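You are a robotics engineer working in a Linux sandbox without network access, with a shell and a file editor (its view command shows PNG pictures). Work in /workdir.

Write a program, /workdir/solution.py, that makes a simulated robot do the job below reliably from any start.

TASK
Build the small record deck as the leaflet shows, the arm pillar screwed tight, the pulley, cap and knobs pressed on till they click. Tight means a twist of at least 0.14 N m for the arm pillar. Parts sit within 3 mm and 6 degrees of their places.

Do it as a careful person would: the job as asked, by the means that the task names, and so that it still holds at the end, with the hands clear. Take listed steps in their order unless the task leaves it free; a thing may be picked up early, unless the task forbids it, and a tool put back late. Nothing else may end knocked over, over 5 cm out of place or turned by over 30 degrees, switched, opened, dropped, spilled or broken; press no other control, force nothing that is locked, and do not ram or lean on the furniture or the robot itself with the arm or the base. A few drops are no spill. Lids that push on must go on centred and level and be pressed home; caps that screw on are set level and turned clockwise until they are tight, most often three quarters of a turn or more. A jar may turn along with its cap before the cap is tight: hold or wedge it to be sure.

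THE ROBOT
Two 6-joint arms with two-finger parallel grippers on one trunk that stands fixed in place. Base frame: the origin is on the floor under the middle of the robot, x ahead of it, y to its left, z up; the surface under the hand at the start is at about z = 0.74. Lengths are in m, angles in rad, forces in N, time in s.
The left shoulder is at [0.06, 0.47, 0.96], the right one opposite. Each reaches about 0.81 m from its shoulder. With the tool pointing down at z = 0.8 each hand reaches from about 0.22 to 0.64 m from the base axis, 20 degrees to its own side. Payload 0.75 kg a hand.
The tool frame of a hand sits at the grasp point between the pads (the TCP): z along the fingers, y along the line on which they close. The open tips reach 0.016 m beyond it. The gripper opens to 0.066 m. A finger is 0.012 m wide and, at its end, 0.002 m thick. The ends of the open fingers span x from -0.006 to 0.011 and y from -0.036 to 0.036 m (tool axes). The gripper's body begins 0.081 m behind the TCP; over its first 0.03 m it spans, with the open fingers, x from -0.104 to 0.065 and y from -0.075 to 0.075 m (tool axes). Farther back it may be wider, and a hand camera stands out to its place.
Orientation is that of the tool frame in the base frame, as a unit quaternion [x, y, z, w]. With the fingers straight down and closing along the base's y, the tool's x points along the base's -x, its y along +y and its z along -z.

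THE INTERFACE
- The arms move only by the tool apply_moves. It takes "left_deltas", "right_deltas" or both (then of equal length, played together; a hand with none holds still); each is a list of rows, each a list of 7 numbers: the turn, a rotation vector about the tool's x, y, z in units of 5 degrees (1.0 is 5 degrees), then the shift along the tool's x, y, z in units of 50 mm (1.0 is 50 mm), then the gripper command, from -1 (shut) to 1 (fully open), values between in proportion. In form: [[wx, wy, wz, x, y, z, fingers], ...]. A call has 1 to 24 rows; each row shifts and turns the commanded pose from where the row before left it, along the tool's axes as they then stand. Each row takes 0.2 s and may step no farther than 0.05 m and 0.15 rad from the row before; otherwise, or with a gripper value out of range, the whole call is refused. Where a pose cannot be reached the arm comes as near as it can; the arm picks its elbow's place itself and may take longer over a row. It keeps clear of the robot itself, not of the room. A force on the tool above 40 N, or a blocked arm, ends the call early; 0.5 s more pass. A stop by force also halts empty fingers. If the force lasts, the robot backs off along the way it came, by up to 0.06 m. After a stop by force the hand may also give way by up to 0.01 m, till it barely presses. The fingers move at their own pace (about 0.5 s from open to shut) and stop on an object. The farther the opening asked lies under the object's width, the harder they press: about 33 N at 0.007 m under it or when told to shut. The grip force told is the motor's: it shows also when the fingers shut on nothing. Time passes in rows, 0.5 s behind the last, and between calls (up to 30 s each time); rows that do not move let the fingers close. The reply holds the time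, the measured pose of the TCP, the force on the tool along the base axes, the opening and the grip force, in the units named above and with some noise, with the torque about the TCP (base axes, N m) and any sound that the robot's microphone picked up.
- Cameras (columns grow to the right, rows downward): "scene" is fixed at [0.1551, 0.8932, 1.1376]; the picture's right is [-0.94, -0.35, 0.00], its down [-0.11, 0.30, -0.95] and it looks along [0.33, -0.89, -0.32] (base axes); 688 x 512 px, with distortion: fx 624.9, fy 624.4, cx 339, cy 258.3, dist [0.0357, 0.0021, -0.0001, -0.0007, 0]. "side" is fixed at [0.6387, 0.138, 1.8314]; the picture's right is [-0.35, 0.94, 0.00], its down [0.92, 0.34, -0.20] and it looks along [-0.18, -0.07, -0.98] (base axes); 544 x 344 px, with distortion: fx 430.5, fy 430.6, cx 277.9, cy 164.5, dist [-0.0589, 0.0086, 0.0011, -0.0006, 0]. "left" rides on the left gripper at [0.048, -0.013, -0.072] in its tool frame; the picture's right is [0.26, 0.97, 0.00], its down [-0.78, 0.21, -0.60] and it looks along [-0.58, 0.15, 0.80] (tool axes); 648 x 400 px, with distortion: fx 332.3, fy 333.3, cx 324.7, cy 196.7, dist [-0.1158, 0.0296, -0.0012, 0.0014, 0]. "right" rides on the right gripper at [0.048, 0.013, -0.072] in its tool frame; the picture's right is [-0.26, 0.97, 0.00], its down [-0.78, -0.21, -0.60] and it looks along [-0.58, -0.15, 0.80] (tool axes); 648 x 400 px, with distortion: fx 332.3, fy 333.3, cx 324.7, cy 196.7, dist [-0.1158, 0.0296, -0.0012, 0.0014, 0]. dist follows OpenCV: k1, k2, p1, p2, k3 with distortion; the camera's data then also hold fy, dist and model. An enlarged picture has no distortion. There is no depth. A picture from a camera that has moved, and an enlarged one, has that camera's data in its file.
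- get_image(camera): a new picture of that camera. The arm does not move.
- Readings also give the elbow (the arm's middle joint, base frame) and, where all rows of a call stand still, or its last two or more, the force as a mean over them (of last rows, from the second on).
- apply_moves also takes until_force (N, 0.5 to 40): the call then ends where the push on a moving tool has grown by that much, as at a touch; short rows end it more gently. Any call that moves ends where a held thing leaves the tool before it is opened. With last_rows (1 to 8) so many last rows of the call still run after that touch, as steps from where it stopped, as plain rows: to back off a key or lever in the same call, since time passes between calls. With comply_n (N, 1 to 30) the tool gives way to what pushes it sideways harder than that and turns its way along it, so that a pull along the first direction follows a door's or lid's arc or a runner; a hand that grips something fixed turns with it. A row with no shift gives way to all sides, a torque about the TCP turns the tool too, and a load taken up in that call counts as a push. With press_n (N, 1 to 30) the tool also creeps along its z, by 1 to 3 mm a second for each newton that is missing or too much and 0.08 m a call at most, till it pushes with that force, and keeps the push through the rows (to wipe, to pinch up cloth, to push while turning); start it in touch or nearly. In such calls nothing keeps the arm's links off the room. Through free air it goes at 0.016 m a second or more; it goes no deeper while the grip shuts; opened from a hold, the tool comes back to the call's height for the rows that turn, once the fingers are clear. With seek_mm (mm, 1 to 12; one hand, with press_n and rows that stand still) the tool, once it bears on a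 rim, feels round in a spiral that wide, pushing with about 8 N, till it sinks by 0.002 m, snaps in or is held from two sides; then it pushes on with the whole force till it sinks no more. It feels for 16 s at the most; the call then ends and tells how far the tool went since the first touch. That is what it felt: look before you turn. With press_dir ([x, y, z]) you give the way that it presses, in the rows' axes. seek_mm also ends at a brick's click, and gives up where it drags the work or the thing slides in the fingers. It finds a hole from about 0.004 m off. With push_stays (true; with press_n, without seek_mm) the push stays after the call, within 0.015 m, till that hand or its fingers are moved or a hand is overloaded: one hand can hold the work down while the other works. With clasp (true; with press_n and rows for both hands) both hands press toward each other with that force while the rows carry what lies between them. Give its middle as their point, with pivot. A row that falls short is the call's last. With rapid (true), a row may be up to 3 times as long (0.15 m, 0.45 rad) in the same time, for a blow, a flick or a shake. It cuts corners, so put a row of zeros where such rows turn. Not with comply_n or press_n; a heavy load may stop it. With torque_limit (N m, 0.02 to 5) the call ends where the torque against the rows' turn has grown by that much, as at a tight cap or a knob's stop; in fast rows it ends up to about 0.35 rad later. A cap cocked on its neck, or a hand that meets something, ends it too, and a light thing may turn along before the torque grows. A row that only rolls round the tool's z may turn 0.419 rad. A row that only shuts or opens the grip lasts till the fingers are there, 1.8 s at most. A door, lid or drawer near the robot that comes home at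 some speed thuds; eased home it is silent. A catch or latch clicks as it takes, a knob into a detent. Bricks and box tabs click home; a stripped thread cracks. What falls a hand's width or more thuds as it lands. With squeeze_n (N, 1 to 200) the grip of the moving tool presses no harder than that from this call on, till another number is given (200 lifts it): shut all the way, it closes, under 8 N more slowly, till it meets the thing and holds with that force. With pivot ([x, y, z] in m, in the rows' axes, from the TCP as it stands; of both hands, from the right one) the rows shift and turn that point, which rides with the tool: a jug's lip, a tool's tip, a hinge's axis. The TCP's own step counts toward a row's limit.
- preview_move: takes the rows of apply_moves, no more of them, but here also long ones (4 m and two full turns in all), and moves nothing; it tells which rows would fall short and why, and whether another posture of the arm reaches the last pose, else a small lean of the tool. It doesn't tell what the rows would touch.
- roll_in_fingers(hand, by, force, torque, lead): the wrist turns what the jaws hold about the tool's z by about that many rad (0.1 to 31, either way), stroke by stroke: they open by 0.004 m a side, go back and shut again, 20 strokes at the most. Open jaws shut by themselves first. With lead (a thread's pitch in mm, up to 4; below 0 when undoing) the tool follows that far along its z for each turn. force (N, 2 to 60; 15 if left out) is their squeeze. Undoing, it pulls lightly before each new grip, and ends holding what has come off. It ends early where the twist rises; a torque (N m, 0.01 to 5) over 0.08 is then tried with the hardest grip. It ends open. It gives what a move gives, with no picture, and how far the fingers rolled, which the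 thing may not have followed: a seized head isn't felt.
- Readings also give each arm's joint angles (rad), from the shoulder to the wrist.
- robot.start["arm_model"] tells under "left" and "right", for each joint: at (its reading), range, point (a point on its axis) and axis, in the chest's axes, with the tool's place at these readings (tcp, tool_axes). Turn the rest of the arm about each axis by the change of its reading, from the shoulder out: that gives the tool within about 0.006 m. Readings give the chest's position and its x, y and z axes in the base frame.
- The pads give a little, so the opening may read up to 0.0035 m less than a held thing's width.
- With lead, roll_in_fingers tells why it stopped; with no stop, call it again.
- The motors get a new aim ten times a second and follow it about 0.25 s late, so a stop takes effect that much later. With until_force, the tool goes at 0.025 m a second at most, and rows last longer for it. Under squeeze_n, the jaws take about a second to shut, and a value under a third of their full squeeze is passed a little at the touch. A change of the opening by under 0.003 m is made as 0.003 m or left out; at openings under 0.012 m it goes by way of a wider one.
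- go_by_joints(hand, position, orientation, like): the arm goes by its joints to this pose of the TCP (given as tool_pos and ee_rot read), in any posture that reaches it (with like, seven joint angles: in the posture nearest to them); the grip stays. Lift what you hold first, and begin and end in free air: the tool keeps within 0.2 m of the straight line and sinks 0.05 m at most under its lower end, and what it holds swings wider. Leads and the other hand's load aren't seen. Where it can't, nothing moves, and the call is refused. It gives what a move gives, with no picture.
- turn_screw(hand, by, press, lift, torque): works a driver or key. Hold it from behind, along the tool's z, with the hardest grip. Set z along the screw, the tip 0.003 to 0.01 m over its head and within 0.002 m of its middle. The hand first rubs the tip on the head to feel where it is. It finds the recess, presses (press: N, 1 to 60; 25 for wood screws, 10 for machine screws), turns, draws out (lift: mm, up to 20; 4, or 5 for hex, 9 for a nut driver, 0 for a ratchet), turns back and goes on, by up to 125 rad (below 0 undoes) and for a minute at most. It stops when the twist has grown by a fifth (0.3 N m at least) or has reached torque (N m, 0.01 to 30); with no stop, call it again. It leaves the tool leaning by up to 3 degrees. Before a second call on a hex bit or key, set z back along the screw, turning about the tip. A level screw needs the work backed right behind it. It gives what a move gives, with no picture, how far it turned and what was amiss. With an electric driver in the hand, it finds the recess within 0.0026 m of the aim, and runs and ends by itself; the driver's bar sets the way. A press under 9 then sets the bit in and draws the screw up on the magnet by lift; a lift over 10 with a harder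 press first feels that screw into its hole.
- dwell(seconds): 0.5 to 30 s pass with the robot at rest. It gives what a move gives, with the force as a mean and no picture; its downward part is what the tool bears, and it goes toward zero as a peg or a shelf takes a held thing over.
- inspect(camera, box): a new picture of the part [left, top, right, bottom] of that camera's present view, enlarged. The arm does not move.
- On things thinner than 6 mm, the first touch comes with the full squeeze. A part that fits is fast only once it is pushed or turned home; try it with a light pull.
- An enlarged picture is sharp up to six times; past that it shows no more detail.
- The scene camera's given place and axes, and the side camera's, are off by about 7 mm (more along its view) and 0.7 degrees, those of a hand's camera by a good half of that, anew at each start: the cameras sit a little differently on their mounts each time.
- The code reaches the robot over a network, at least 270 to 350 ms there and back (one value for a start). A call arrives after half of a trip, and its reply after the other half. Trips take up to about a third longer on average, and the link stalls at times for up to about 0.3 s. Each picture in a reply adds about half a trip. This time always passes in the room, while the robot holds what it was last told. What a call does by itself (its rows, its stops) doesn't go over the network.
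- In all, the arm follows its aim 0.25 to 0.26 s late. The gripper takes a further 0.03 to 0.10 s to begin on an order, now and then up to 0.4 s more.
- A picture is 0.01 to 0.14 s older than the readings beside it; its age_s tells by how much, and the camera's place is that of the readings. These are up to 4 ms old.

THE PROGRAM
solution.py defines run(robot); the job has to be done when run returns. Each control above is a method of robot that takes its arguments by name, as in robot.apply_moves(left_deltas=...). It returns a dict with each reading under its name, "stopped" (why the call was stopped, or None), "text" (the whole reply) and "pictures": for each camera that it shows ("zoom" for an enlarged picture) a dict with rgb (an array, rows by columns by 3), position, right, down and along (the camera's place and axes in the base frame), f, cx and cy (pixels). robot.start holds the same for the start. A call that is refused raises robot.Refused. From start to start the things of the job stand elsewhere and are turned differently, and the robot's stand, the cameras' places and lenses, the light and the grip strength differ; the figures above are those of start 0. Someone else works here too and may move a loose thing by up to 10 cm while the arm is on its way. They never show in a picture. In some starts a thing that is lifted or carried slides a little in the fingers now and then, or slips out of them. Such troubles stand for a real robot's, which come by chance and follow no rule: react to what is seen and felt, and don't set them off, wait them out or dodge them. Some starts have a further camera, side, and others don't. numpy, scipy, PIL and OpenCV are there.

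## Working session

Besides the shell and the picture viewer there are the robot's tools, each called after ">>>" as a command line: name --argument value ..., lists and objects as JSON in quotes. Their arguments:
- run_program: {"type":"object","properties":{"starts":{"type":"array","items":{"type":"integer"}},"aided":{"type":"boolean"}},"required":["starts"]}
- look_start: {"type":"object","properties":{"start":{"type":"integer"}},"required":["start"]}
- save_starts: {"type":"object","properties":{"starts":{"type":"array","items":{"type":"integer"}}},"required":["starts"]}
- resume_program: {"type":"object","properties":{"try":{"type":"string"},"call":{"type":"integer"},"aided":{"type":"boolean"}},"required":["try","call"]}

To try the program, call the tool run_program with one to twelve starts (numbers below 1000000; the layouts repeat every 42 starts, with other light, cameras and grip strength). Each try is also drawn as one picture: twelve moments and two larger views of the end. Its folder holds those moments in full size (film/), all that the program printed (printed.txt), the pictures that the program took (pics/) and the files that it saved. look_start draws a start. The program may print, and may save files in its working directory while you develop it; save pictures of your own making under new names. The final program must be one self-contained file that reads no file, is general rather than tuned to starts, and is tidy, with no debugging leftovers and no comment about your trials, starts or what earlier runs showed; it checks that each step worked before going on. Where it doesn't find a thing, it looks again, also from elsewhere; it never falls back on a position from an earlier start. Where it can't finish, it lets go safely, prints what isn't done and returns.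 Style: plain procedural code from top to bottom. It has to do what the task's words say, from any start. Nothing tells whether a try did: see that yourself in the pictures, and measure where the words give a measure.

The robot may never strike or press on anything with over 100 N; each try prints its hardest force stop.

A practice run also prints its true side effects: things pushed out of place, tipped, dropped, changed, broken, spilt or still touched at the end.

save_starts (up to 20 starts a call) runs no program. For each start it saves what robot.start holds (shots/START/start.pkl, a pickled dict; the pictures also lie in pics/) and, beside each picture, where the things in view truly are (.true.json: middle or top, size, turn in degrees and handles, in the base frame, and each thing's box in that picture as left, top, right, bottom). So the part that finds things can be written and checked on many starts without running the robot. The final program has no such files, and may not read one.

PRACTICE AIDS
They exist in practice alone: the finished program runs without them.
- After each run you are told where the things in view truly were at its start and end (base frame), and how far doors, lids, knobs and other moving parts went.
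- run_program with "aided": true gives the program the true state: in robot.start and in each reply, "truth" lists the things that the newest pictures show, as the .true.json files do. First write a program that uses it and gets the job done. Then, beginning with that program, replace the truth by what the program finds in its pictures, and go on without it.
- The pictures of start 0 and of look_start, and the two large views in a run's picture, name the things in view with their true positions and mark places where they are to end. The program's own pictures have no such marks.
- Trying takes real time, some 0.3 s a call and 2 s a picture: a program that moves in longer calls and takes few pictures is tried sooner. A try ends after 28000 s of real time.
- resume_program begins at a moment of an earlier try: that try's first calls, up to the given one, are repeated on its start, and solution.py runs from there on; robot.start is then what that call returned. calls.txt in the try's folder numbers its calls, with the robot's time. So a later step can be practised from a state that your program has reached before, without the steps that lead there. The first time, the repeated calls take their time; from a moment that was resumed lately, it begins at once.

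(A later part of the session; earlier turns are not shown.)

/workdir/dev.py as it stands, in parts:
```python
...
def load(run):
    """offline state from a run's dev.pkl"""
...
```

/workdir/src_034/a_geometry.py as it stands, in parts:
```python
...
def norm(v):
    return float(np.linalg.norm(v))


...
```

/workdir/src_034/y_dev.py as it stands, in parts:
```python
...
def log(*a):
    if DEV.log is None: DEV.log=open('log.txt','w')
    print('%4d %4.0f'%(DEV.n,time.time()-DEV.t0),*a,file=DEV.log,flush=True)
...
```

```bash
cd /workdir && W=170 ./lg 035_start42 1idler 2spindle | head -120
```

```text
133 CHECKPOINT 1idler 133
138 #42 examine idler merit 0.80 edge 0.87 n 674 at [315.36 373.48 753.91] axis [-0.45 0.01 0.89] 
138 #43 plan idler ('left', 25, (0.19), (0.6))
140 #44 measure idler merit 0.75 edge 0.85 n 436 moved [-0.44 0.03 -0.45 0.23 -0.07 0.11] 
141 #45 close plinth [-0.55 -0.83 0.43 4.31]
142 #46 close plinth [-0.21 0.76 -0.14 2.17]
143 #47 close plinth [0.11 0.65 -0.22 1.52]
144 #48 closed idler [38.5 -0.32 0.61 1.22]
147 #49 measure idler merit 0.69 edge 0.84 n 463 moved [0.26 0.02 0.31 -0.42 0.41 -0.19] 
147 #50 measure idler merit 0.69 edge 0.84 n 463 moved [0.26 0. 0.31 -0.5 0.42 -0.21] 
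150 #51 measure idler merit 0.72 edge 0.80 n 477 moved [0.12 0.03 0.27 -0.89 -0.81 0.05] 
150 #52 measure idler merit 0.72 edge 0.80 n 477 moved [0.14 0.02 0.26 -0.92 -0.92 0.07] 
151 #53 plinth edge 0.84 n 246 moved [-0.5 0.22 0.11 -0.07 0.08 0.01] 
153 #54 plinth edge 0.84 n 245 moved [-0.1 -0.08 0.02 -0.06 0.07 0.] 
153 #55 measure idler merit 0.70 edge 0.79 n 248 moved [-0. 0.06 -0.01 -0.12 -0.1 0.01] 
153 #56 measure idler merit 0.70 edge 0.79 n 248 moved [0.01 0.05 -0.02 -0.15 -0.16 0.01] 
153 #57 close plinth [2.18 0.3 -0. 3.88]
154 #58 close plinth [0.39 -0.61 0. 0.45]
155 #59 close plinth [0.08 -0.48 0. 0.67]
156 #60 slide idler [12.67 12.75 -0.61 -0.07 0. -9.3 7.2 2.]
157 #61 slide idler [10.67 12.32 -0.46 0.24 0. -3.8 2.4 1.4]
158 #62 slide idler [8.67 11.11 -1.11 0.26 0. 1.8 -1.1 9.6]
159 #63 slide idler [6.67 11.12 -1.21 0.27 0. -2.7 3.8 8.1]
160 #64 slide idler [4.67 11.14 -1.37 0.42 0. -3.4 3.5 10.3]
160 #65 retry idler [-0.19 0.15 0. 11.14]
162 #66 close plinth [-1.25 0.3 0. -3.94]
163 #67 close plinth [-1.08 -0.63 0. -3.44]
164 #68 close plinth [-0.68 0.15 0. 1.37]
165 #69 close plinth [0.22 -0.99 0. 0.44]
166 #70 close plinth [0.84 0.02 -0. 0.72]
167 #71 close plinth [0.6 -0.08 -0. 1.06]
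168 #72 close plinth [0.48 0.36 -0. 2.3]
169 #73 close plinth [2.01 -0.05 -0. -0.32]
171 #74 slide idler [12.38 16.38 -0.57 -0.17 0. 6.4 -4.6 -2.3]
172 #75 slide idler [10.38 16.41 -1.2 1.31 0. 4.6 -3.3 -0.5]
172 #76 retry idler [-1.1 0.87 0. 16.41]
174 #77 close plinth [-0.44 0.59 -0. 8.86]
175 #78 close plinth [0.94 -0.24 -0. 5.05]
176 #79 close plinth [0.58 0.58 -0. 5.63]
177 #80 close plinth [0.92 0.43 -0. 3.67]
178 #81 close plinth [-0.03 0.48 -0. 4.22]
179 #82 close plinth [-0.22 0.7 -0. 4.63]
180 #83 close plinth [-1.34 0.69 0. 5.11]
181 #84 close plinth [-0.79 0.68 0. 3.89]
183 #85 slide idler [12.9 11.83 1.39 -0.54 -0. -7.6 4.9 2.1]
184 #86 slide idler [9.83 11.71 0.71 -0.63 -0. -6.9 6.9 4.3]
185 #87 slide idler [7.83 11.67 0.44 -0.48 -0. -9.9 8. 7.1]
186 #88 slide idler [5.83 12.11 0.19 -0.56 0. -5.4 6.1 6.5]
186 #89 retry idler [1.1 -0.87 -0. 12.11]
188 #90 close plinth [-0.03 0.37 -0. -3.39]
189 #91 close plinth [0.37 0.02 -0. -3.11]
190 #92 close plinth [1.38 0.05 -0. -1.88]
191 #93 close plinth [-0.24 0.39 -0. 1.78]
192 #94 slide idler [13.78 15.3 0.56 0.34 -0. 9. -6.8 -4.6]
193 #95 slide idler [11.78 13.23 0.75 -0.74 -0. 8.9 -6.3 -4.4]
193 #96 close plinth [0.75 -0.74 -0. -0.77]
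194 #97 close plinth [0.51 -0.96 0. -0.65]
195 #98 close plinth [0.07 -0.84 0. 0.57]
196 #99 close plinth [0.11 -0.41 0. 1.65]
197 #100 slide idler [13.65 16.39 -0.29 0.48 -0. 7.9 -5.8 -2.5]
198 #101 slide idler [11.65 12.58 1.23 -0.24 -0. 5.8 -3.6 -2.7]
198 #102 close plinth [1.23 -0.24 -0. -1.42]
199 #103 close plinth [1.18 -0.69 -0. -1.78]
200 #104 close plinth [-0.92 0.95 0. 3.57]
201 #105 close plinth [-1.04 1.38 -0. 4.29]
202 #106 close plinth [0.07 0.75 -0. 2.53]
203 #107 close plinth [0.31 -0.1 -0. 0.43]
204 #108 slide idler [12.43 13.32 0.72 -0.4 -0. 6.5 -1.9 -1.2]
205 #109 slide idler [10.43 14.89 -0.26 0.51 -0. -1.7 2.4 1.6]
206 #110 slide idler [8.43 15.11 -0.71 1.29 -0. 0.1 1.4 1.5]
206 #111 retry idler [0.2 1.39 -0. 15.11]
208 #112 close plinth [-1.06 -2.72 0. 3.5]
209 #113 close plinth [0.63 -1.4 0. 3.59]
210 #114 close plinth [1.08 -0.44 -0. 4.11]
211 #115 close plinth [0.69 0.34 -0. 5.06]
212 #116 close plinth [0.42 -0.4 -0. 4.31]
213 #117 close plinth [-0.49 0.46 0. 6.29]
214 #118 close plinth [0.17 1.1 -0. 5.78]
215 #119 close plinth [1.98 -0.49 -0. 2.23]
217 #120 slide idler [15.5 14.12 0.07 -0.66 0. -6.8 4.2 2.3]
218 #121 slide idler [12.12 12.51 -0.81 -0.76 0. -11.9 7.7 5.7]
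218 #122 close plinth [-0.81 -0.76 0. -1.49]
219 #123 close plinth [-1.15 -0.8 0. -0.97]
220 #124 close plinth [-1.31 -0.88 0. -1.1]
221 #125 close plinth [-1.25 -0.9 0. -1.14]
222 #126 close plinth [-1.26 -1.03 0. -1.21]
223 #127 close plinth [-1.39 -0.91 0. -1.17]
224 #128 close plinth [-1.41 -0.81 0. -1.13]
225 #129 close plinth [-1.45 -0.81 0. -1.17]
227 #130 slide idler [10.82 13.55 -1.18 0.3 0. 4.3 1.3 0.7]
227 #131 close plinth [-1.18 0.3 0. -0.45]
228 #132 close plinth [-1.2 0.19 0. -0.51]
229 #133 close plinth [-0.63 0.35 0. -0.4]
230 #134 close plinth [0.94 1.62 -0. -0.53]
231 #135 close plinth [1.58 1.89 -0. -0.58]
232 #136 close plinth [1.68 1.36 -0. -0.65]
233 #137 close plinth [0.44 0.46 -0. 0.03]
234 #138 close plinth [-1.14 -0.08 0. 1.75]
236 #139 slide idler [14.83 16.07 -0.62 0.65 0. 6. -3.3 -2.4]
237 #140 slide idler [12.83 12.94 0.55 -0.6 -0. 4.8 -4.3 -2.5]
238 #141 slide idler [10.83 12.9 0.05 -0.57 0. 4.5 -2.3 -1.1]
239 #142 slide idler [8.83 12.47 -0.09 -0.62 0. 2.7 1.4 3.6]
240 #143 slide idler [6.83 13.07 -0.59 -0.13 0. -4. 4.5 10.7]
240 #144 retry idler [-0.2 -1.39 0. 13.07]
242 #145 close plinth [1.79 0.42 -0. -0.95]
243 #146 close plinth [1.72 -0.77 -0. -1.93]
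244 #147 close plinth [0.39 -1.01 0. -0.14]
245 #148 close plinth [-0.36 -0.24 0. 2.06]
246 #149 close plinth [-0.64 0.12 0. 3.35]
247 #150 close plinth [-0.15 -1.03 0. 1.6]
248 #151 close plinth [-0.1 -0.61 0. 1.87]
249 #152 close plinth [0.32 -0. -0. 2.31]
251 #153 slide idler [15.12 17.18 -0.2 0.53 -0. -4.5 4.1 1.3]
252 #154 slide idler [13.12 16.01 0.56 0.57 -0. 3.3 -1.3 -1.]
253 #155 slide idler [11.12 17.7 -1.07 1.22 0. -7.7 7. 14.1]
253 #156 retry idler [1.3 0.52 -0. 17.7]
255 #157 close plinth [-3.93 -0.84 0. 3.44]
256 #158 close plinth [-2.09 -0.95 0. 4.2]
257 #159 close plinth [-1.89 -1.24 0. 4.77]
258 #160 close plinth [-1.8 -1.33 0. 5.19]
```

```bash
cd /workdir && for r in 025_start6 026_start13 028_start13; do echo == $r; grep -n -B9 "SETBACK.*arm's reach" runs/$r/log.txt | cut -c1-200 | sed -E 's/ +/ /g' | head -24; done; for s in 47 48 55; do echo == $s; W=130 ./lg 035_start$s 0pulley 1idler 'touch|press|plinth merit' | head -40; done
```

```text
== 025_start6
529- 724 1772 #514 seek knob (array([ 4.96, -1.66, -1.91, -0. ]), array([-4.1, -4.6, 4.2]), 'stopped in row 4 (right hand): it sank and bears again, or is held from two sides; the commanded pose is
530- 725 1776 #515 lean knob [ 4.87 -1.56 -2.06 -0. 4.5 5.8 9.9 ]
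531- 726 1780 #516 lean knob [ 4.77 -1.47 -2.06 -0. 6.1 7.8 11.5 ]
532- 728 1788 #517 SETBACK knob it did not go on
533- 732 1802 #518 plinth plinth merit 0.00 edge 0.80 n 143 moved [ 0.14 -0.04 -0.43 0.11 -0.02 -0.02] 
534- 734 1807 #519 plinth plinth merit 0.00 edge 0.83 n 248 moved [-0.6 -0.48 -0.28 -0.01 0.06 0.08] 
535- 739 1822 #520 measure knob merit 0.41 edge 0.45 n 261 moved [-1.21 -1.7 0.09 -9.71 7.42 0.23] 
536- 739 1822 #521 measure knob merit 0.55 edge 0.80 n 248 moved [ -2.25 -2.47 1.37 -13.67 12.74 -0.05] 
537- 740 1823 #522 plinth plinth merit 0.00 edge 0.68 n 124 moved [ 0.25 0.73 0.29 0.04 0.01 -0.08] 
538: 740 1823 #523 SETBACK knob a pose is out of the arm's reach
== 026_start13
606- 942 2935 #594 closed arm [15.6 -0.43 -0.89 1.12]
607- 945 2942 #595 measure arm merit 0.16 edge 0.19 n 201 moved [-0.34 1.32 0.24 9.33 1.83 -9.81] 
608- 945 2943 #596 measure arm merit 0.17 edge 0.20 n 193 moved [-0.22 1.83 0.41 13.17 -1.63 -5.39] 
609- 945 2943 #597 SETBACK plinth tone arm: it is not seen between the fingers
610- 949 2962 #598 plinth plinth merit 0.00 edge 0.86 n 276 moved [ 0. 0.25 -0.12 -0.06 -0.03 -0. ] 
611- 951 2969 #599 plinth plinth merit 0.00 edge 0.75 n 148 moved [ 0.14 -0.59 0.47 -0.12 -0.04 0.04] 
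612- 955 2992 #600 measure arm merit 0.28 edge 0.25 n 230 moved [ 0.63 0.16 0.94 -0.25 0.05 -20.53] 
613- 955 2992 #601 measure arm merit 0.44 edge 0.52 n 220 moved [ -0.13 1.74 -5.59 11.56 -1.16 -22.6 ] 
614- 956 2997 #602 plinth plinth merit 0.00 edge 0.71 n 110 moved [ 0.37 0.57 0.06 0.04 -0.01 -0.01] 
615: 956 2997 #603 SETBACK plinth tone arm: a pose is out of the arm's reach
--
869-1405 4539 #856 close plinth [ 0.05 0.48 -0.03 5.85]
870-1406 4540 #857 close plinth [ 0.35 0.53 -0.25 2.84]
871-1407 4541 #858 close plinth [ 0.27 0.01 -0.2 1.48]
872-1408 4545 #859 closed arm [18.2 -0.33 0.01 1.18]
873-1411 4560 #860 measure arm merit 0.33 edge 0.35 n 191 moved [ 0.63 0.2 -0.26 -0.84 0.72 -9.65] 
874-1411 4560 #861 measure arm merit 0.35 edge 0.39 n 186 moved [ 0.65 -0.32 -3.26 -1.48 -2.02 -9.33] 
875-1414 4576 #862 measure arm merit 0.37 edge 0.39 n 232 moved [ 0.16 0.05 -1.13 1.17 -0.71 -19.67] 
876-1414 4576 #863 measure arm merit 0.46 edge 0.52 n 235 moved [ -0.1 -1.35 -1.9 10.17 -2.33 -20.55] 
877-1415 4578 #864 plinth plinth merit 0.00 edge 0.71 n 141 moved [ 0.1 0.65 -0.01 0.1 -0.03 -0.01] 
878:1415 4578 #865 SETBACK plinth tone arm: a pose is out of the arm's reach
== 028_start13
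721-1062 2810 #709 close plinth [ 0.1 -0.02 1.12 -0.13]
722-1063 2812 #710 close plinth [-0.33 0.05 0.22 -0.15]
723-1064 2814 #711 slide counterweight [22.35 22.19 -0.37 0.06 0.37 12.1 10.6 -3.7 ]
724-1065 2816 #712 slide counterweight [20.19 20.53 0.12 -0.02 0.37 12.9 10.3 -4. ]
725-1066 2820 #713 slide counterweight [18.19 18.46 0.12 -0.02 0.6 11. 9.1 -3.2 ]
726-1067 2823 #714 slide counterweight [12.19 14.25 0.34 -0.05 -0.57 13.2 8.9 -3.8 ]
727-1068 2829 #715 slide counterweight [ 6.19 11.87 0.71 -0.11 -0.85 17.3 16.6 -5.6 ]
728-1069 2834 #716 lean counterweight [ 9.79 -0.8 0.12 -0.34 -5.6 0.9 0.1 ]
729-1070 2840 #717 lean counterweight [ 8.17 -2. 0.31 0.29 -7.8 4.3 0.7 ]
730:1071 2846 #718 SETBACK plinth counterweight: a pose is out of the arm's reach
== 47
85 CHECKPOINT 0pulley 85
90 #3 examine pulley merit 0.78 edge 0.79 n 339 at [611.81 -79.7 759.83] axis [0. -0.01 1.] 
90 #4 plan pulley ('right', 32, (1.08), (1.27))
92 #5 measure pulley merit 0.45 edge 0.82 n 178 moved [-0.64 -0.31 0.63 -0.26 -0.43 -0.] 
93 #6 close plinth [0.36 0.35 0.26 3.76]
94 #7 close plinth [0.53 0.16 0.35 1.4]
95 #8 close plinth [-0.03 -0.2 -0.04 2.95]
96 #9 close plinth [-0.63 -0.3 -0.42 0.63]
97 #10 closed pulley [12.7 -0.79 0.19 0.33]
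100 #11 measure pulley merit 0.45 edge 0.81 n 162 moved [-0.81 -0.02 -0.62 0.37 -0.35 0.01] 
100 #12 measure pulley merit 0.47 edge 0.85 n 157 moved [-0.43 0.31 -0.81 1.66 -1.9 0.05] 
104 #13 measure pulley merit 0.75 edge 0.86 n 162 moved [-0.3 -0.96 -0.71 -0.44 0.19 -0.01] 
104 #14 measure pulley merit 0.75 edge 0.86 n 164 moved [-0.34 -0.97 -0.8 -0.53 0.33 -0.01] 
107 #17 measure pulley merit 0.62 edge 0.70 n 73 moved [-0.03 0.02 0.03 0.12 0.02 0.] 
107 #18 measure pulley merit 0.62 edge 0.71 n 72 moved [-0.11 0.05 0.07 0.24 0.36 0.] 
107 #19 close plinth [-1.14 0.53 -0. 5.66]
108 #20 close plinth [-0.34 -0.18 -0. 3.94]
109 #21 close plinth [-0.11 0.06 -0. 2.04]
110 #22 close plinth [0.21 0.05 0. 0.41]
111 #23 slide pulley [8.91 9.25 -0.18 -0.18 -0. 0.9 1.1 1.9]
112 #24 slide pulley [6.91 7.83 -0.06 0.23 -0. 0.2 -2.3 6.3]
113 #25 slide pulley [4.91 7.78 -0.48 -0.39 -0. 2.4 0.5 6.7]
114 #26 slide pulley [2.91 7.58 -0.57 -0.61 -0. 0.5 0. 6.1]
115 #27 slide pulley [0.91 7.03 -0.67 -1.53 0. 1.1 1.2 8.3]
115 #28 retry pulley [-0.19 -0.21 -0. 7.03]
117 #29 close plinth [-1.24 -1.86 0. 0.33]
118 #30 close plinth [0.67 0.23 0. -1.09]
119 #31 close plinth [0.37 0.72 -0. -0.89]
120 #32 close plinth [0.13 0.84 -0. -0.08]
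121 #33 close plinth [-0.27 0.55 -0. 0.65]
122 #34 close plinth [-1.13 -0.39 -0. 3.09]
123 #35 close plinth [-0.4 -0.3 -0. 2.57]
124 #36 close plinth [0.23 0.17 0. 0.86]
125 #37 slide pulley [9.36 9.52 0.5 0.39 0. 7.8 7.3 -0.1]
126 #38 slide pulley [7.36 9.38 0.17 0.06 0. 6.2 5.7 2.2]
127 #39 slide pulley [5.36 8.53 -0.48 -0.95 0. 6.4 7.3 2.3]
128 #40 slide pulley [3.36 6.41 -0.65 -0.89 0. 7.5 7. 0.7]
129 #41 slide pulley [1.36 6.03 -0.66 -0.82 0. -4.1 -4.4 1.8]
130 #42 slide pulley [-0.64 3.75 -0.83 -0.64 -0. 3.4 3.1 2.2]
131 #43 slide pulley [-3. 2.37 -0.71 -0.78 -0. 3.5 3.1 2.3]
== 48
80 CHECKPOINT 0pulley 80
84 #3 examine pulley merit 0.73 edge 0.72 n 334 at [414.61 93.96 759.47] axis [0.01 -0.01 1.] 
84 #4 plan pulley ('left', 31, (0.31), (0.44))
86 #5 measure pulley merit 0.75 edge 0.81 n 204 moved [-0.72 0.28 -0.36 -0.38 -1.04 -0.01] 
87 #6 close plinth [2.02 -0.65 1.28 0.62]
88 #7 close plinth [0. 0.8 0.01 1.1]
89 #8 close plinth [-0.15 -0.29 -0.09 1.25]
90 #9 closed pulley [13. 0.18 -0.3 0.95]
93 #10 measure pulley merit 0.70 edge 0.80 n 194 moved [0.01 0.02 0.02 -0.18 -0.09 0.01] 
93 #11 measure pulley merit 0.70 edge 0.80 n 194 moved [0.01 0.02 0.01 -0.22 -0.09 0.02] 
95 #12 measure pulley merit 0.57 edge 0.80 n 198 moved [0.03 0.14 -0.11 -0.21 0.13 0.03] 
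95 #13 measure pulley merit 0.57 edge 0.80 n 198 moved [0.03 0.12 -0.12 -0.26 0.18 0.06] 
98 #16 measure pulley merit 0.50 edge 0.80 n 74 moved [0.09 -0.27 -0.31 -0.06 -0.07 -0.02] 
98 #17 measure pulley merit 0.50 edge 0.81 n 74 moved [0.1 -0.3 -0.32 -0.08 -0.17 -0.05] 
98 #18 close plinth [-0.56 1.51 0. 6.81]
99 #19 close plinth [-0.35 1.39 0. 3.21]
100 #20 close plinth [0.43 -0.11 -0. -1.39]
101 #21 close plinth [0.63 -0.56 -0. -2.1]
102 #22 close plinth [-0.69 0.56 0. 2.41]
103 #23 close plinth [-1.22 0.59 0. 2.91]
104 #24 close plinth [-0.37 -0.88 -0. -0.7]
105 #25 close plinth [0.24 -0.77 -0. -0.91]
107 #26 slide pulley [8.09 12. -0.15 1. 0. -7.2 7.9 2.3]
107 #27 close plinth [-0.15 1. 0. 1.5]
108 #28 close plinth [-1.12 2.32 0. 3.12]
109 #29 close plinth [-2.19 1.47 0. 3.82]
110 #30 close plinth [-0.39 -0.37 -0. -1.39]
111 #31 close plinth [0.18 0.06 0. 0.4]
112 #32 slide pulley [8.9 9.91 -0.2 0.42 0. 5.3 -5.3 0.6]
113 #33 slide pulley [6.9 6.91 -0. 0.45 0. 6. -4.3 1.2]
114 #34 slide pulley [4.9 5.5 -0.08 0.42 0. 3.9 -3.7 0.5]
115 #35 slide pulley [2.9 4.2 -0.19 0.47 0. 3.4 -3. 1.5]
116 #36 slide pulley [-3. 0.21 -0.62 0.63 0. 2.8 -1.5 9.2]
124 #38 measure pulley merit 0.53 edge 0.83 n 200 moved [-0.2 -0.32 1.12 -0.02 0.14 -0.] 
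124 #39 seated pulley [-75.18 21.6 2.62]
124 #40 error pulley [1.12 0.37 0.14]
126 #41 close plinth [-0.83 -4.15 0. 8.57]
127 #42 close plinth [0.06 -1.49 0. 1.12]
128 #43 close plinth [0.19 -0.07 0. 0.45]
135 ! apply_moves None heard: snap
== 55
76 CHECKPOINT 0pulley 76
81 #3 examine pulley merit 0.73 edge 0.78 n 345 at [540.54 172.28 758.67] axis [0. -0. 1.] 
81 #4 plan pulley ('left', 18, (0.18), (0.23))
83 #5 measure pulley merit 0.73 edge 0.80 n 204 moved [-0.42 0.02 0.37 0.03 -0.23 -0.] 
84 #6 close plinth [1.35 -0.92 0.53 3.34]
85 #7 close plinth [-0.16 0.01 -0.05 1.45]
86 #8 closed pulley [13. 0.15 -0.07 1.15]
89 #9 measure pulley merit 0.73 edge 0.81 n 203 moved [-0.46 0.26 -0.02 -0.34 0.09 -0.] 
89 #10 measure pulley merit 0.58 edge 0.58 n 202 moved [-0.75 0.42 -0.5 3.34 7.53 0.24] 
91 #11 measure pulley merit 0.52 edge 0.77 n 211 moved [-0.26 0.55 -0.11 -0.19 0.23 0.01] 
91 #12 measure pulley merit 0.53 edge 0.77 n 211 moved [-0.29 0.56 -0.09 -0.24 0.27 0.02] 
94 #15 measure pulley merit 0.47 edge 0.78 n 71 moved [0.05 -0.23 -0.33 -0.07 -0.07 -0.] 
94 #16 measure pulley merit 0.47 edge 0.78 n 71 moved [0.1 -0.3 -0.4 -0.08 -0.19 -0.01] 
94 #17 close plinth [-0.19 0.9 -0. 4.41]
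95 #18 close plinth [-0.87 0.52 -0. 3.12]
96 #19 close plinth [-0.24 -0.06 0. -0.06]
97 #20 slide pulley [8.44 9.74 -0.28 -0.13 0. 1.8 -2.6 1.9]
98 #21 slide pulley [6.44 6.45 0.04 -0.49 0. 2.6 -2.5 1.4]
99 #22 slide pulley [4.44 4.45 0.61 -0.63 0. -1.5 2.4 1.7]
100 #23 slide pulley [-1.56 0.75 0.09 -0.27 0. 1. -2. 4.5]
101 #24 slide pulley [-3. 0.55 -0.22 0.27 -0. 1.3 -2.2 10.]
109 #26 measure pulley merit 0.53 edge 0.82 n 199 moved [-0.16 -0.03 1.01 0.27 -0.22 -0.] 
109 #27 seated pulley [-75.66 21.78 2.51]
109 #28 error pulley [1.01 0.2 0.35]
111 #29 close plinth [-0.84 -4.2 0. 6.67]
112 #30 close plinth [-1.93 -2.61 0. 5.36]
113 #31 close plinth [-0.99 -0.81 0. 2.19]
114 #32 close plinth [-0.17 0.12 0. 0.99]
118 ! apply_moves None heard: snap
118 #36 heard pulley snap
124 #39 measure pulley merit 0.52 edge 0.77 n 201 moved [0.22 0.31 -0.18 0.33 -0.12 0.] 
124 #40 seated pulley [-75.27 22.1 1.32]
124 #41 error pulley [-0.18 0.34 0.35]
```

```bash
cd /workdir && ls runs/028_start10 runs/035_start42 runs/025_start5 && cat > exp/el.py <<'EOF'
# el.py runs/...: servo error of the small steps against the elbow's angle and the wrist pitch
import pickle,sys,re,os,numpy as np
np.set_printoptions(precision=2,suppress=True,linewidth=200)
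rows=[]; ins=[]
for run in sys.argv[1:]:
    if not os.path.exists(run+'/calls.pkl') or not os.path.exists(run+'/log.txt'): continue
    calls=pickle.load(open(run+'/calls.pkl','rb'))
    L=open(run+'/log.txt').read().split('\n'); n0=0
    last=None; cur=None
    for l in L:
        m=re.match(r'\s*(\d+)\s+\d+ #\d+ (\w+) (\w+)\s+\[(.*)\]\s*$',l)
        if not m: continue
        n=int(m[1]); 
        if n>len(calls): continue
        try: v=np.array(m[4].split(),float)
        except: continue
        name,k,r=calls[n-1]
        if name!='apply_moves': last=None; continue
        side='left' if 'left_deltas' in k else 'right'; q=np.delete(r[side+'_joint angles'],2)
        if m[2]=='close':
            if last and last[0]==n-1:
                sp=last[1][3]; step=sp-0.6; step=min(step,max(2,step-2))
                rows.append((q[2],q[4],np.linalg.norm(v[:3]),abs(v[3]-(sp-step))))
            last=(n,v)
rows=np.array(rows)
for lo,hi in zip([0,.45,.5,.55,.6,.7,.8,.9,1.1,1.4],[.45,.5,.55,.6,.7,.8,.9,1.1,1.4,3]):
    s=rows[(rows[:,0]>=lo)&(rows[:,0]<hi)]
    if len(s): print('elbow %.2f-%.2f n %4d across med %.2f p90 %.2f  along med %.2f p90 %.2f'%(lo,hi,len(s),np.median(s[:,2]),np.percentile(s[:,2],90),np.median(s[:,3]),np.percentile(s[:,3],90)))
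for lo,hi in zip([0,.4,.55,.7,1,1.4],[.4,.55,.7,1,1.4,3]):
    s=rows[(rows[:,1]>=lo)&(rows[:,1]<hi)&(rows[:,0]>0.75)]
    if len(s): print('wrist %.2f-%.2f n %4d across med %.2f p90 %.2f  along med %.2f p90 %.2f'%(lo,hi,len(s),np.median(s[:,2]),np.percentile(s[:,2],90),np.median(s[:,3]),np.percentile(s[:,3],90)))
EOF
python3 exp/el.py runs/02[5-8]_* runs/035_*; python3 - <<'EOF'
import pickle,numpy as np
np.set_printoptions(precision=3,suppress=True,linewidth=200)
for st,a,b in((42,152,176),(48,97,117),(47,106,131)):
    c=pickle.load(open(f'/workdir/runs/035_start{st}/calls.pkl','rb')); print(st)
    for i in range(a,b,3):
        n,k,r=c[i]
        if n=='apply_moves':
            s='left' if 'left_deltas' in k else 'right'; print(i+1,s,np.delete(r[s+'_joint angles'],2),r[s+'_tool_pos'])
EOF
```

```text
runs/025_start5:
calls.txt
film.png
log.txt
n
printed.txt
solution.py

runs/028_start10:
calls.txt
film.png
log.txt
n
printed.txt
solution.py

runs/035_start42:
calls.pkl
calls.txt
ck_0pulley.pkl
ck_1idler.pkl
ck_2spindle.pkl
dev.pkl
film
film.png
log.txt
n
pics
printed.txt
solution.py
elbow 0.60-0.70 n    7 across med 0.73 p90 2.21  along med 1.39 p90 2.54
elbow 0.70-0.80 n   31 across med 0.79 p90 1.28  along med 1.10 p90 2.08
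elbow 0.80-0.90 n   19 across med 0.54 p90 1.71  along med 1.51 p90 2.70
elbow 0.90-1.10 n  107 across med 0.85 p90 1.66  along med 1.25 p90 2.54
elbow 1.10-1.40 n   13 across med 1.58 p90 2.29  along med 2.57 p90 5.49
elbow 1.40-3.00 n   36 across med 0.60 p90 1.16  along med 0.61 p90 1.45
wrist 0.00-0.40 n   35 across med 1.54 p90 2.25  along med 1.74 p90 3.78
wrist 0.40-0.55 n   46 across med 0.83 p90 1.55  along med 1.29 p90 2.63
wrist 0.55-0.70 n   27 across med 0.56 p90 1.05  along med 0.74 p90 1.69
wrist 0.70-1.00 n   54 across med 0.70 p90 1.42  along med 0.82 p90 2.47
wrist 1.00-1.40 n   37 across med 0.79 p90 1.31  along med 1.09 p90 1.63
42
156 left [0.672 1.035 0.899 0.644 0.539 2.358] [0.5697, -0.0136, 0.8181]
159 left [0.67  1.035 0.909 0.672 0.52  2.33 ] [0.5704, -0.0138, 0.8164]
162 left [0.67  1.035 0.909 0.663 0.525 2.337] [0.5695, -0.0132, 0.8154]
165 left [0.67  1.021 0.92  0.663 0.536 2.335] [0.568, -0.012, 0.8199]
168 left [0.674 1.019 0.918 0.649 0.532 2.356] [0.5677, -0.0133, 0.8216]
171 left [0.67  1.018 0.93  0.686 0.518 2.307] [0.5688, -0.0126, 0.8217]
174 left [0.672 1.011 0.934 0.698 0.501 2.292] [0.5708, -0.0148, 0.8278]
48
101 left [ 0.789  0.983  0.892  0.049  0.703 -0.094] [0.5315, -0.0142, 0.8191]
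104 left [ 0.789  0.983  0.885  0.047  0.71  -0.096] [0.5325, -0.0139, 0.8205]
107 left [ 0.791  0.983  0.878  0.042  0.714 -0.087] [0.5322, -0.0158, 0.8227]
110 left [ 0.789  0.984  0.883  0.047  0.709 -0.093] [0.5325, -0.0144, 0.8198]
113 left [ 0.791  0.984  0.892  0.044  0.695 -0.091] [0.532, -0.0152, 0.8176]
116 left [ 0.791  0.986  0.92   0.044  0.648 -0.089] [0.5322, -0.0151, 0.8109]
47
110 right [0.784 0.934 0.991 0.367 0.742 2.512] [0.4875, 0.025, 0.8174]
113 right [0.784 0.937 0.997 0.375 0.726 2.503] [0.4882, 0.0253, 0.8142]
116 right [0.784 0.939 1.007 0.386 0.709 2.485] [0.4884, 0.0255, 0.8116]
119 right [0.782 0.918 1.033 0.398 0.702 2.471] [0.4866, 0.0232, 0.816]
122 right [0.782 0.916 1.025 0.387 0.709 2.485] [0.488, 0.0243, 0.8199]
125 right [0.782 0.913 1.047 0.403 0.684 2.464] [0.4864, 0.0234, 0.8158]
128 right [0.782 0.909 1.08  0.431 0.628 2.429] [0.4874, 0.0242, 0.8124]
131 right [0.78  0.911 1.096 0.459 0.604 2.395] [0.4875, 0.0239, 0.8083]
```

>>> run_program --starts '[47,48,55,51]' --aided false

```text
start 47: the program ran to its end; ended at 413 s after 178 calls; force stops 0; side effects: none; picture: runs/036_start47/film.png
truly, at the start (base frame, m): deck plinth middle [0.465, -0.04, 0.776], turned -90.0 degrees; idler wheel middle [0.375, 0.249, 0.756], turned -88.0 degrees; platter spindle middle [0.326, 0.288, 0.785], turned 83.0 degrees; deck platter middle [0.515, 0.257, 0.767], turned -94.0 degrees; record weight middle [0.632, -0.34, 0.758], turned -83.0 degrees; arm rest middle [0.43, -0.375, 0.776], turned -90.0 degrees; tone arm middle [0.513, -0.235, 0.77], turned -90.0 degrees; counterweight middle [0.515, -0.357, 0.762], turned -117.0 degrees; headshell middle [0.379, -0.366, 0.76], turned -149.0 degrees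; motor pulley middle [0.612, -0.085, 0.757], turned 35.0 degrees; arm pillar middle [0.573, -0.357, 0.763], turned -104.0 degrees; pivot cap middle [0.568, -0.285, 0.757], turned -176.0 degrees; deck knob middle [0.304, 0.042, 0.753], turned 102.0 degrees; deck knob middle [0.366, -0.261, 0.758], turned 120.0 degrees; record deck parts board middle [0.475, -0.04, 0.756], turned -90.0 degrees
truly, at the end (base frame, m): deck plinth middle [0.465, -0.04, 0.776], turned -90.0 degrees; idler wheel middle [0.514, 0.026, 0.795], turned -17.0 degrees; platter spindle middle [0.326, 0.288, 0.785], turned 84.0 degrees; deck platter middle [0.515, 0.257, 0.767], turned -94.0 degrees; record weight middle [0.632, -0.34, 0.758], turned -83.0 degrees; arm rest middle [0.43, -0.375, 0.776], turned -90.0 degrees; tone arm middle [0.513, -0.235, 0.77], turned -90.0 degrees; counterweight middle [0.515, -0.357, 0.762], turned -117.0 degrees; headshell middle [0.379, -0.366, 0.76], turned -149.0 degrees; motor pulley middle [0.487, 0.035, 0.795], turned 75.0 degrees; arm pillar middle [0.57, -0.356, 0.763], turned 167.0 degrees; pivot cap middle [0.568, -0.285, 0.757], turned -176.0 degrees; deck knob middle [0.304, 0.042, 0.752], turned 102.0 degrees; deck knob middle [0.366, -0.261, 0.758], turned 120.0 degrees; record deck parts board middle [0.475, -0.04, 0.756], turned -90.0 degrees; record deck leaflet middle [0.81, 0.04, 0.873], turned -89.0 degrees

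start 48: the program ran to its end; ended at 413 s after 189 calls; force stops 0; side effects: none; picture: runs/036_start48/film.png
truly, at the start (base frame, m): deck plinth middle [0.515, -0.09, 0.776], turned -90.0 degrees; idler wheel middle [0.372, 0.2, 0.756], turned 108.0 degrees; platter spindle middle [0.376, 0.321, 0.775], turned -150.0 degrees; deck platter middle [0.622, 0.186, 0.767], turned -92.0 degrees; record weight middle [0.68, -0.395, 0.758], turned 78.0 degrees; arm rest middle [0.48, -0.425, 0.776], turned -90.0 degrees; tone arm middle [0.563, -0.285, 0.77], turned -90.0 degrees; counterweight middle [0.378, -0.427, 0.762], turned -86.0 degrees; headshell middle [0.512, -0.347, 0.76], turned -145.0 degrees; motor pulley middle [0.419, 0.096, 0.757], turned -173.0 degrees; arm pillar middle [0.429, -0.344, 0.763], turned 37.0 degrees; pivot cap middle [0.607, -0.407, 0.757], turned -90.0 degrees; deck knob middle [0.354, -0.337, 0.753], turned -38.0 degrees; deck knob middle [0.421, -0.416, 0.758], turned -36.0 degrees; record deck parts board middle [0.525, -0.09, 0.756], turned -90.0 degrees
truly, at the end (base frame, m): deck plinth middle [0.515, -0.09, 0.776], turned -90.0 degrees; idler wheel middle [0.564, -0.025, 0.795], turned -12.0 degrees; platter spindle middle [0.376, 0.321, 0.775], turned -150.0 degrees; deck platter middle [0.622, 0.186, 0.767], turned -92.0 degrees; record weight middle [0.68, -0.395, 0.758], turned 78.0 degrees; arm rest middle [0.48, -0.425, 0.776], turned -90.0 degrees; tone arm middle [0.563, -0.285, 0.77], turned -90.0 degrees; counterweight middle [0.378, -0.427, 0.762], turned -86.0 degrees; headshell middle [0.512, -0.347, 0.76], turned -145.0 degrees; motor pulley middle [0.537, -0.015, 0.795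], turned 138.0 degrees; arm pillar middle [0.431, -0.346, 0.763], turned -44.0 degrees; pivot cap middle [0.607, -0.407, 0.757], turned -90.0 degrees; deck knob middle [0.354, -0.337, 0.753], turned -37.0 degrees; deck knob middle [0.421, -0.416, 0.758], turned -36.0 degrees; record deck parts board middle [0.525, -0.09, 0.756], turned -90.0 degrees; record deck leaflet middle [0.868, -0.118, 0.873], turned -85.0 degrees

start 55: the program ran to its end; ended at 421 s after 187 calls; force stops 0; side effects: none; picture: runs/036_start55/film.png
truly, at the start (base frame, m): deck plinth middle [0.515, -0.049, 0.776], turned 2.0 degrees; idler wheel middle [0.307, 0.314, 0.753], turned -82.0 degrees; platter spindle middle [0.308, 0.369, 0.775], turned 90.0 degrees; deck platter middle [0.525, 0.331, 0.767], turned -16.0 degrees; record weight middle [0.57, -0.375, 0.758], turned -90.0 degrees; arm rest middle [0.43, -0.375, 0.776], turned -90.0 degrees; tone arm middle [0.513, -0.235, 0.77], turned -90.0 degrees; counterweight middle [0.427, -0.272, 0.762], turned -26.0 degrees; headshell middle [0.631, -0.364, 0.76], turned -13.0 degrees; motor pulley middle [0.54, 0.174, 0.757], turned -179.0 degrees; arm pillar middle [0.466, -0.39, 0.763], turned -76.0 degrees; pivot cap middle [0.499, -0.275, 0.757], turned 172.0 degrees; deck knob middle [0.321, 0.075, 0.758], turned 77.0 degrees; deck knob middle [0.355, -0.35, 0.758], turned 175.0 degrees; record deck parts board middle [0.475, -0.04, 0.756], turned -90.0 degrees
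truly, at the end (base frame, m): deck plinth middle [0.515, -0.049, 0.776], turned 2.0 degrees; idler wheel middle [0.448, -0.003, 0.795], turned 62.0 degrees; platter spindle middle [0.308, 0.369, 0.775], turned 90.0 degrees; deck platter middle [0.525, 0.331, 0.767], turned -16.0 degrees; record weight middle [0.57, -0.375, 0.758], turned -90.0 degrees; arm rest middle [0.43, -0.375, 0.776], turned -90.0 degrees; tone arm middle [0.513, -0.235, 0.77], turned -90.0 degrees; counterweight middle [0.427, -0.272, 0.762], turned -26.0 degrees; headshell middle [0.631, -0.364, 0.76], turned -13.0 degrees; motor pulley middle [0.439, -0.03, 0.795], turned 151.0 degrees; arm pillar middle [0.466, -0.391, 0.763], turned -76.0 degrees; pivot cap middle [0.499, -0.275, 0.757], turned 172.0 degrees; deck knob middle [0.321, 0.075, 0.758], turned 77.0 degrees; deck knob middle [0.355, -0.35, 0.758], turned 175.0 degrees; record deck parts board middle [0.475, -0.04, 0.756], turned -90.0 degrees; record deck leaflet middle [0.802, -0.067, 0.873], turned -97.0 degrees

start 51: the program ran to its end; ended at 379 s after 170 calls; force stops 0; side effects: none; picture: runs/036_start51/film.png
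truly, at the start (base frame, m): deck plinth middle [0.415, -0.09, 0.776], turned -90.0 degrees; idler wheel middle [0.288, 0.299, 0.756], turned -20.0 degrees; platter spindle middle [0.348, 0.296, 0.785], turned -155.0 degrees; deck platter middle [0.511, 0.235, 0.767], turned 1.0 degrees; record weight middle [0.58, -0.434, 0.758], turned -112.0 degrees; arm rest middle [0.38, -0.425, 0.776], turned -90.0 degrees; tone arm middle [0.463, -0.285, 0.77], turned -90.0 degrees; counterweight middle [0.319, -0.318, 0.762], turned 64.0 degrees; headshell middle [0.28, -0.434, 0.76], turned -163.0 degrees; motor pulley middle [0.528, 0.088, 0.757], turned -16.0 degrees; arm pillar middle [0.527, -0.422, 0.763], turned -84.0 degrees; pivot cap middle [0.412, -0.367, 0.757], turned -2.0 degrees; deck knob middle [0.605, -0.087, 0.751], turned -64.0 degrees; deck knob middle [0.567, -0.338, 0.758], turned -24.0 degrees; record deck parts board middle [0.425, -0.09, 0.756], turned -90.0 degrees; record deck leaflet middle [0.754, -0.016, 0.873], turned -96.0 degrees
truly, at the end (base frame, m): deck plinth middle [0.415, -0.09, 0.776], turned -90.0 degrees; idler wheel middle [0.463, -0.024, 0.795], turned -110.0 degrees; platter spindle middle [0.348, 0.296, 0.785], turned -155.0 degrees; deck platter middle [0.511, 0.235, 0.767], turned 1.0 degrees; record weight middle [0.58, -0.434, 0.758], turned -112.0 degrees; arm rest middle [0.38, -0.425, 0.776], turned -90.0 degrees; tone arm middle [0.463, -0.285, 0.77], turned -90.0 degrees; counterweight middle [0.319, -0.318, 0.762], turned 64.0 degrees; headshell middle [0.28, -0.434, 0.76], turned -163.0 degrees; motor pulley middle [0.437, -0.015, 0.795], turned -32.0 degrees; arm pillar middle [0.53, -0.422, 0.763], turned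 3.0 degrees; pivot cap middle [0.412, -0.367, 0.757], turned -2.0 degrees; deck knob middle [0.605, -0.087, 0.751], turned -64.0 degrees; deck knob middle [0.567, -0.338, 0.758], turned -24.0 degrees; record deck parts board middle [0.425, -0.09, 0.756], turned -90.0 degrees; record deck leaflet middle [0.754, -0.016, 0.873], turned -96.0 degrees
```

```bash
cd /workdir; for r in 035_start47 036_start47 035_start48 036_start48 035_start55 036_start55 036_start51 035_start42; do echo == $r; grep -E "plan |retry|SETBACK|reach|examine" runs/$r/log.txt | sed -E 's/ +/ /g; s/np.float64//g' | cut -c1-140 | head -14; done; python3 - <<'EOF'
import pickle,numpy as np,re
np.set_printoptions(precision=2,suppress=True,linewidth=200)
for run in '035_start47 036_start47 035_start48 036_start48 035_start55 036_start55 036_start51 035_start42'.split():
    c=pickle.load(open(f'/workdir/runs/{run}/calls.pkl','rb')); seen=set()
    for l in open(f'/workdir/runs/{run}/log.txt'):
        m=re.match(r'\s*(\d+)\s+\d+ #\d+ slide (\w+)',l)
        if m and m[2] not in seen:
            seen.add(m[2]); n,k,r=c[int(m[1])-1]; s='left' if 'left_deltas' in k else 'right'; print(run,m[2],s,np.delete(r[s+'_joint angles'],2))
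EOF
```

```text
== 035_start47
 90 333 #3 examine pulley merit 0.78 edge 0.79 n 339 at [611.81 -79.7 759.83] axis [ 0. -0.01 1. ] 
 90 338 #4 plan pulley ('right', 32, (1.08), (1.27))
 115 412 #28 retry pulley [-0.19 -0.21 -0. 7.03]
 161 553 #63 examine idler merit 0.80 edge 0.87 n 748 at [371.94 251.21 758.65] axis [-0.01 -0. 1. ] 
 161 553 #64 plan idler ('left', 18, (0.3), (0.35))
== 036_start47
 92 265 #3 examine pulley merit 0.79 edge 0.82 n 335 at [611.38 -79.99 760.5 ] axis [ 0. -0. 1.] 
 92 270 #4 plan pulley ('right', 32, (1.11), (1.18))
 144 397 #45 examine idler merit 0.79 edge 0.87 n 745 at [371.89 251.24 758.56] axis [-0.02 -0. 1. ] 
 144 398 #46 plan idler ('left', 18, (0.32), (0.36))
== 035_start48
 84 338 #3 examine pulley merit 0.73 edge 0.72 n 334 at [414.61 93.96 759.47] axis [ 0.01 -0.01 1. ] 
 84 338 #4 plan pulley ('left', 31, (0.31), (0.44))
 147 494 #56 examine idler merit 0.84 edge 0.90 n 740 at [368.11 197.91 758.19] axis [-0.01 0. 1. ] 
 147 495 #57 plan idler ('left', 38, (0.36), (0.61))
== 036_start48
 84 251 #3 examine pulley merit 0.74 edge 0.74 n 339 at [414.82 94.21 758.54] axis [ 0. -0.01 1. ] 
 84 251 #4 plan pulley ('left', 32, (0.36), (0.49))
 151 407 #60 examine idler merit 0.84 edge 0.87 n 742 at [368.25 198.33 757.53] axis [-0.01 -0. 1. ] 
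 151 408 #61 plan idler ('left', 38, (0.4), (0.66))
== 035_start55
 81 344 #3 examine pulley merit 0.73 edge 0.78 n 345 at [540.54 172.28 758.67] axis [ 0. -0. 1.] 
 81 345 #4 plan pulley ('left', 18, (0.18), (0.23))
 130 464 #42 examine idler merit 0.79 edge 0.84 n 734 at [307.25 310.8 753.86] axis [-0.38 0. 0.92] 
 130 465 #43 plan idler ('left', 11, (0.23), (0.26))
== 036_start55
 83 243 #3 examine pulley merit 0.73 edge 0.76 n 349 at [539.87 173.22 759.29] axis [0. 0. 1.] 
 83 244 #4 plan pulley ('left', 18, (0.18), (0.23))
 140 370 #50 examine idler merit 0.79 edge 0.82 n 734 at [306.46 311.42 754.48] axis [-0.38 -0. 0.92] 
 140 370 #51 plan idler ('left', 8, (0.24), (0.29))
 167 429 #77 retry idler [-0.2 0.25 -0. 11.17]
== 036_start51
 83 216 #3 examine pulley merit 0.76 edge 0.78 n 339 at [528.54 90.54 760.46] axis [ 0.01 -0.01 1. ] 
 83 217 #4 plan pulley ('left', 18, (0.29), (0.32))
 136 343 #47 examine idler merit 0.85 edge 0.88 n 740 at [287.3 300.5 760.02] axis [-0. 0. 1.] 
 136 343 #48 plan idler ('left', 18, (0.26), (0.34))
== 035_start42
 86 357 #3 examine pulley merit 0.73 edge 0.77 n 344 at [365.62 174.95 757.88] axis [-0. 0. 1.] 
 86 357 #4 plan pulley ('left', 38, (0.38), (0.57))
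 138 474 #42 examine idler merit 0.80 edge 0.87 n 674 at [315.36 373.48 753.91] axis [-0.45 0.01 0.89] 
 138 474 #43 plan idler ('left', 25, (0.19), (0.6))
 160 523 #65 retry idler [-0.19 0.15 0. 11.14]
 172 548 #76 retry idler [-1.1 0.87 0. 16.41]
 186 576 #89 retry idler [ 1.1 -0.87 -0. 12.11]
 206 614 #111 retry idler [ 0.2 1.39 -0. 15.11]
 240 701 #144 retry idler [-0.2 -1.39 0. 13.07]
 253 728 #156 retry idler [ 1.3 0.52 -0. 17.7 ]
 264 771 #167 SETBACK plinth idler wheel: something is in the way
 266 784 #168 SETBACK plinth idler wheel: it did not go on
035_start47 pulley right [0.78 0.94 0.99 0.37 0.74 2.51]
035_start47 idler left [ 0.8   0.94  0.89 -0.04  0.96  0.1 ]
036_start47 pulley right [ 0.85  0.92  1.01  0.04  0.67 -0.03]
036_start47 idler left [ 0.78  0.97  0.84  0.02  1.   -0.11]
035_start48 pulley left [ 0.79  0.98  0.88  0.04  0.71 -0.09]
035_start48 idler left [ 0.8   1.04  0.79 -0.09  0.64  0.17]
036_start48 pulley left [ 0.79  0.99  0.86  0.04  0.72 -0.08]
036_start48 idler left [ 0.8   1.05  0.78 -0.08  0.65  0.17]
035_start55 pulley left [ 0.94  0.96  0.86 -0.04  1.02 -0.09]
035_start55 idler left [ 0.9   0.88  1.01 -0.02  0.95 -0.15]
036_start55 pulley left [ 0.94  0.96  0.85 -0.03  1.03 -0.1 ]
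036_start55 idler left [ 0.89  0.81  1.18  0.04  0.73 -0.2 ]
036_start51 pulley left [ 0.92  0.88  1.01 -0.03  0.95  0.18]
036_start51 idler left [0.89 1.   0.75 0.01 1.09 0.13]
035_start42 pulley left [0.73 1.01 0.88 0.03 0.63 0.05]
035_start42 idler left [0.67 1.03 0.9  0.64 0.54 2.36]
```

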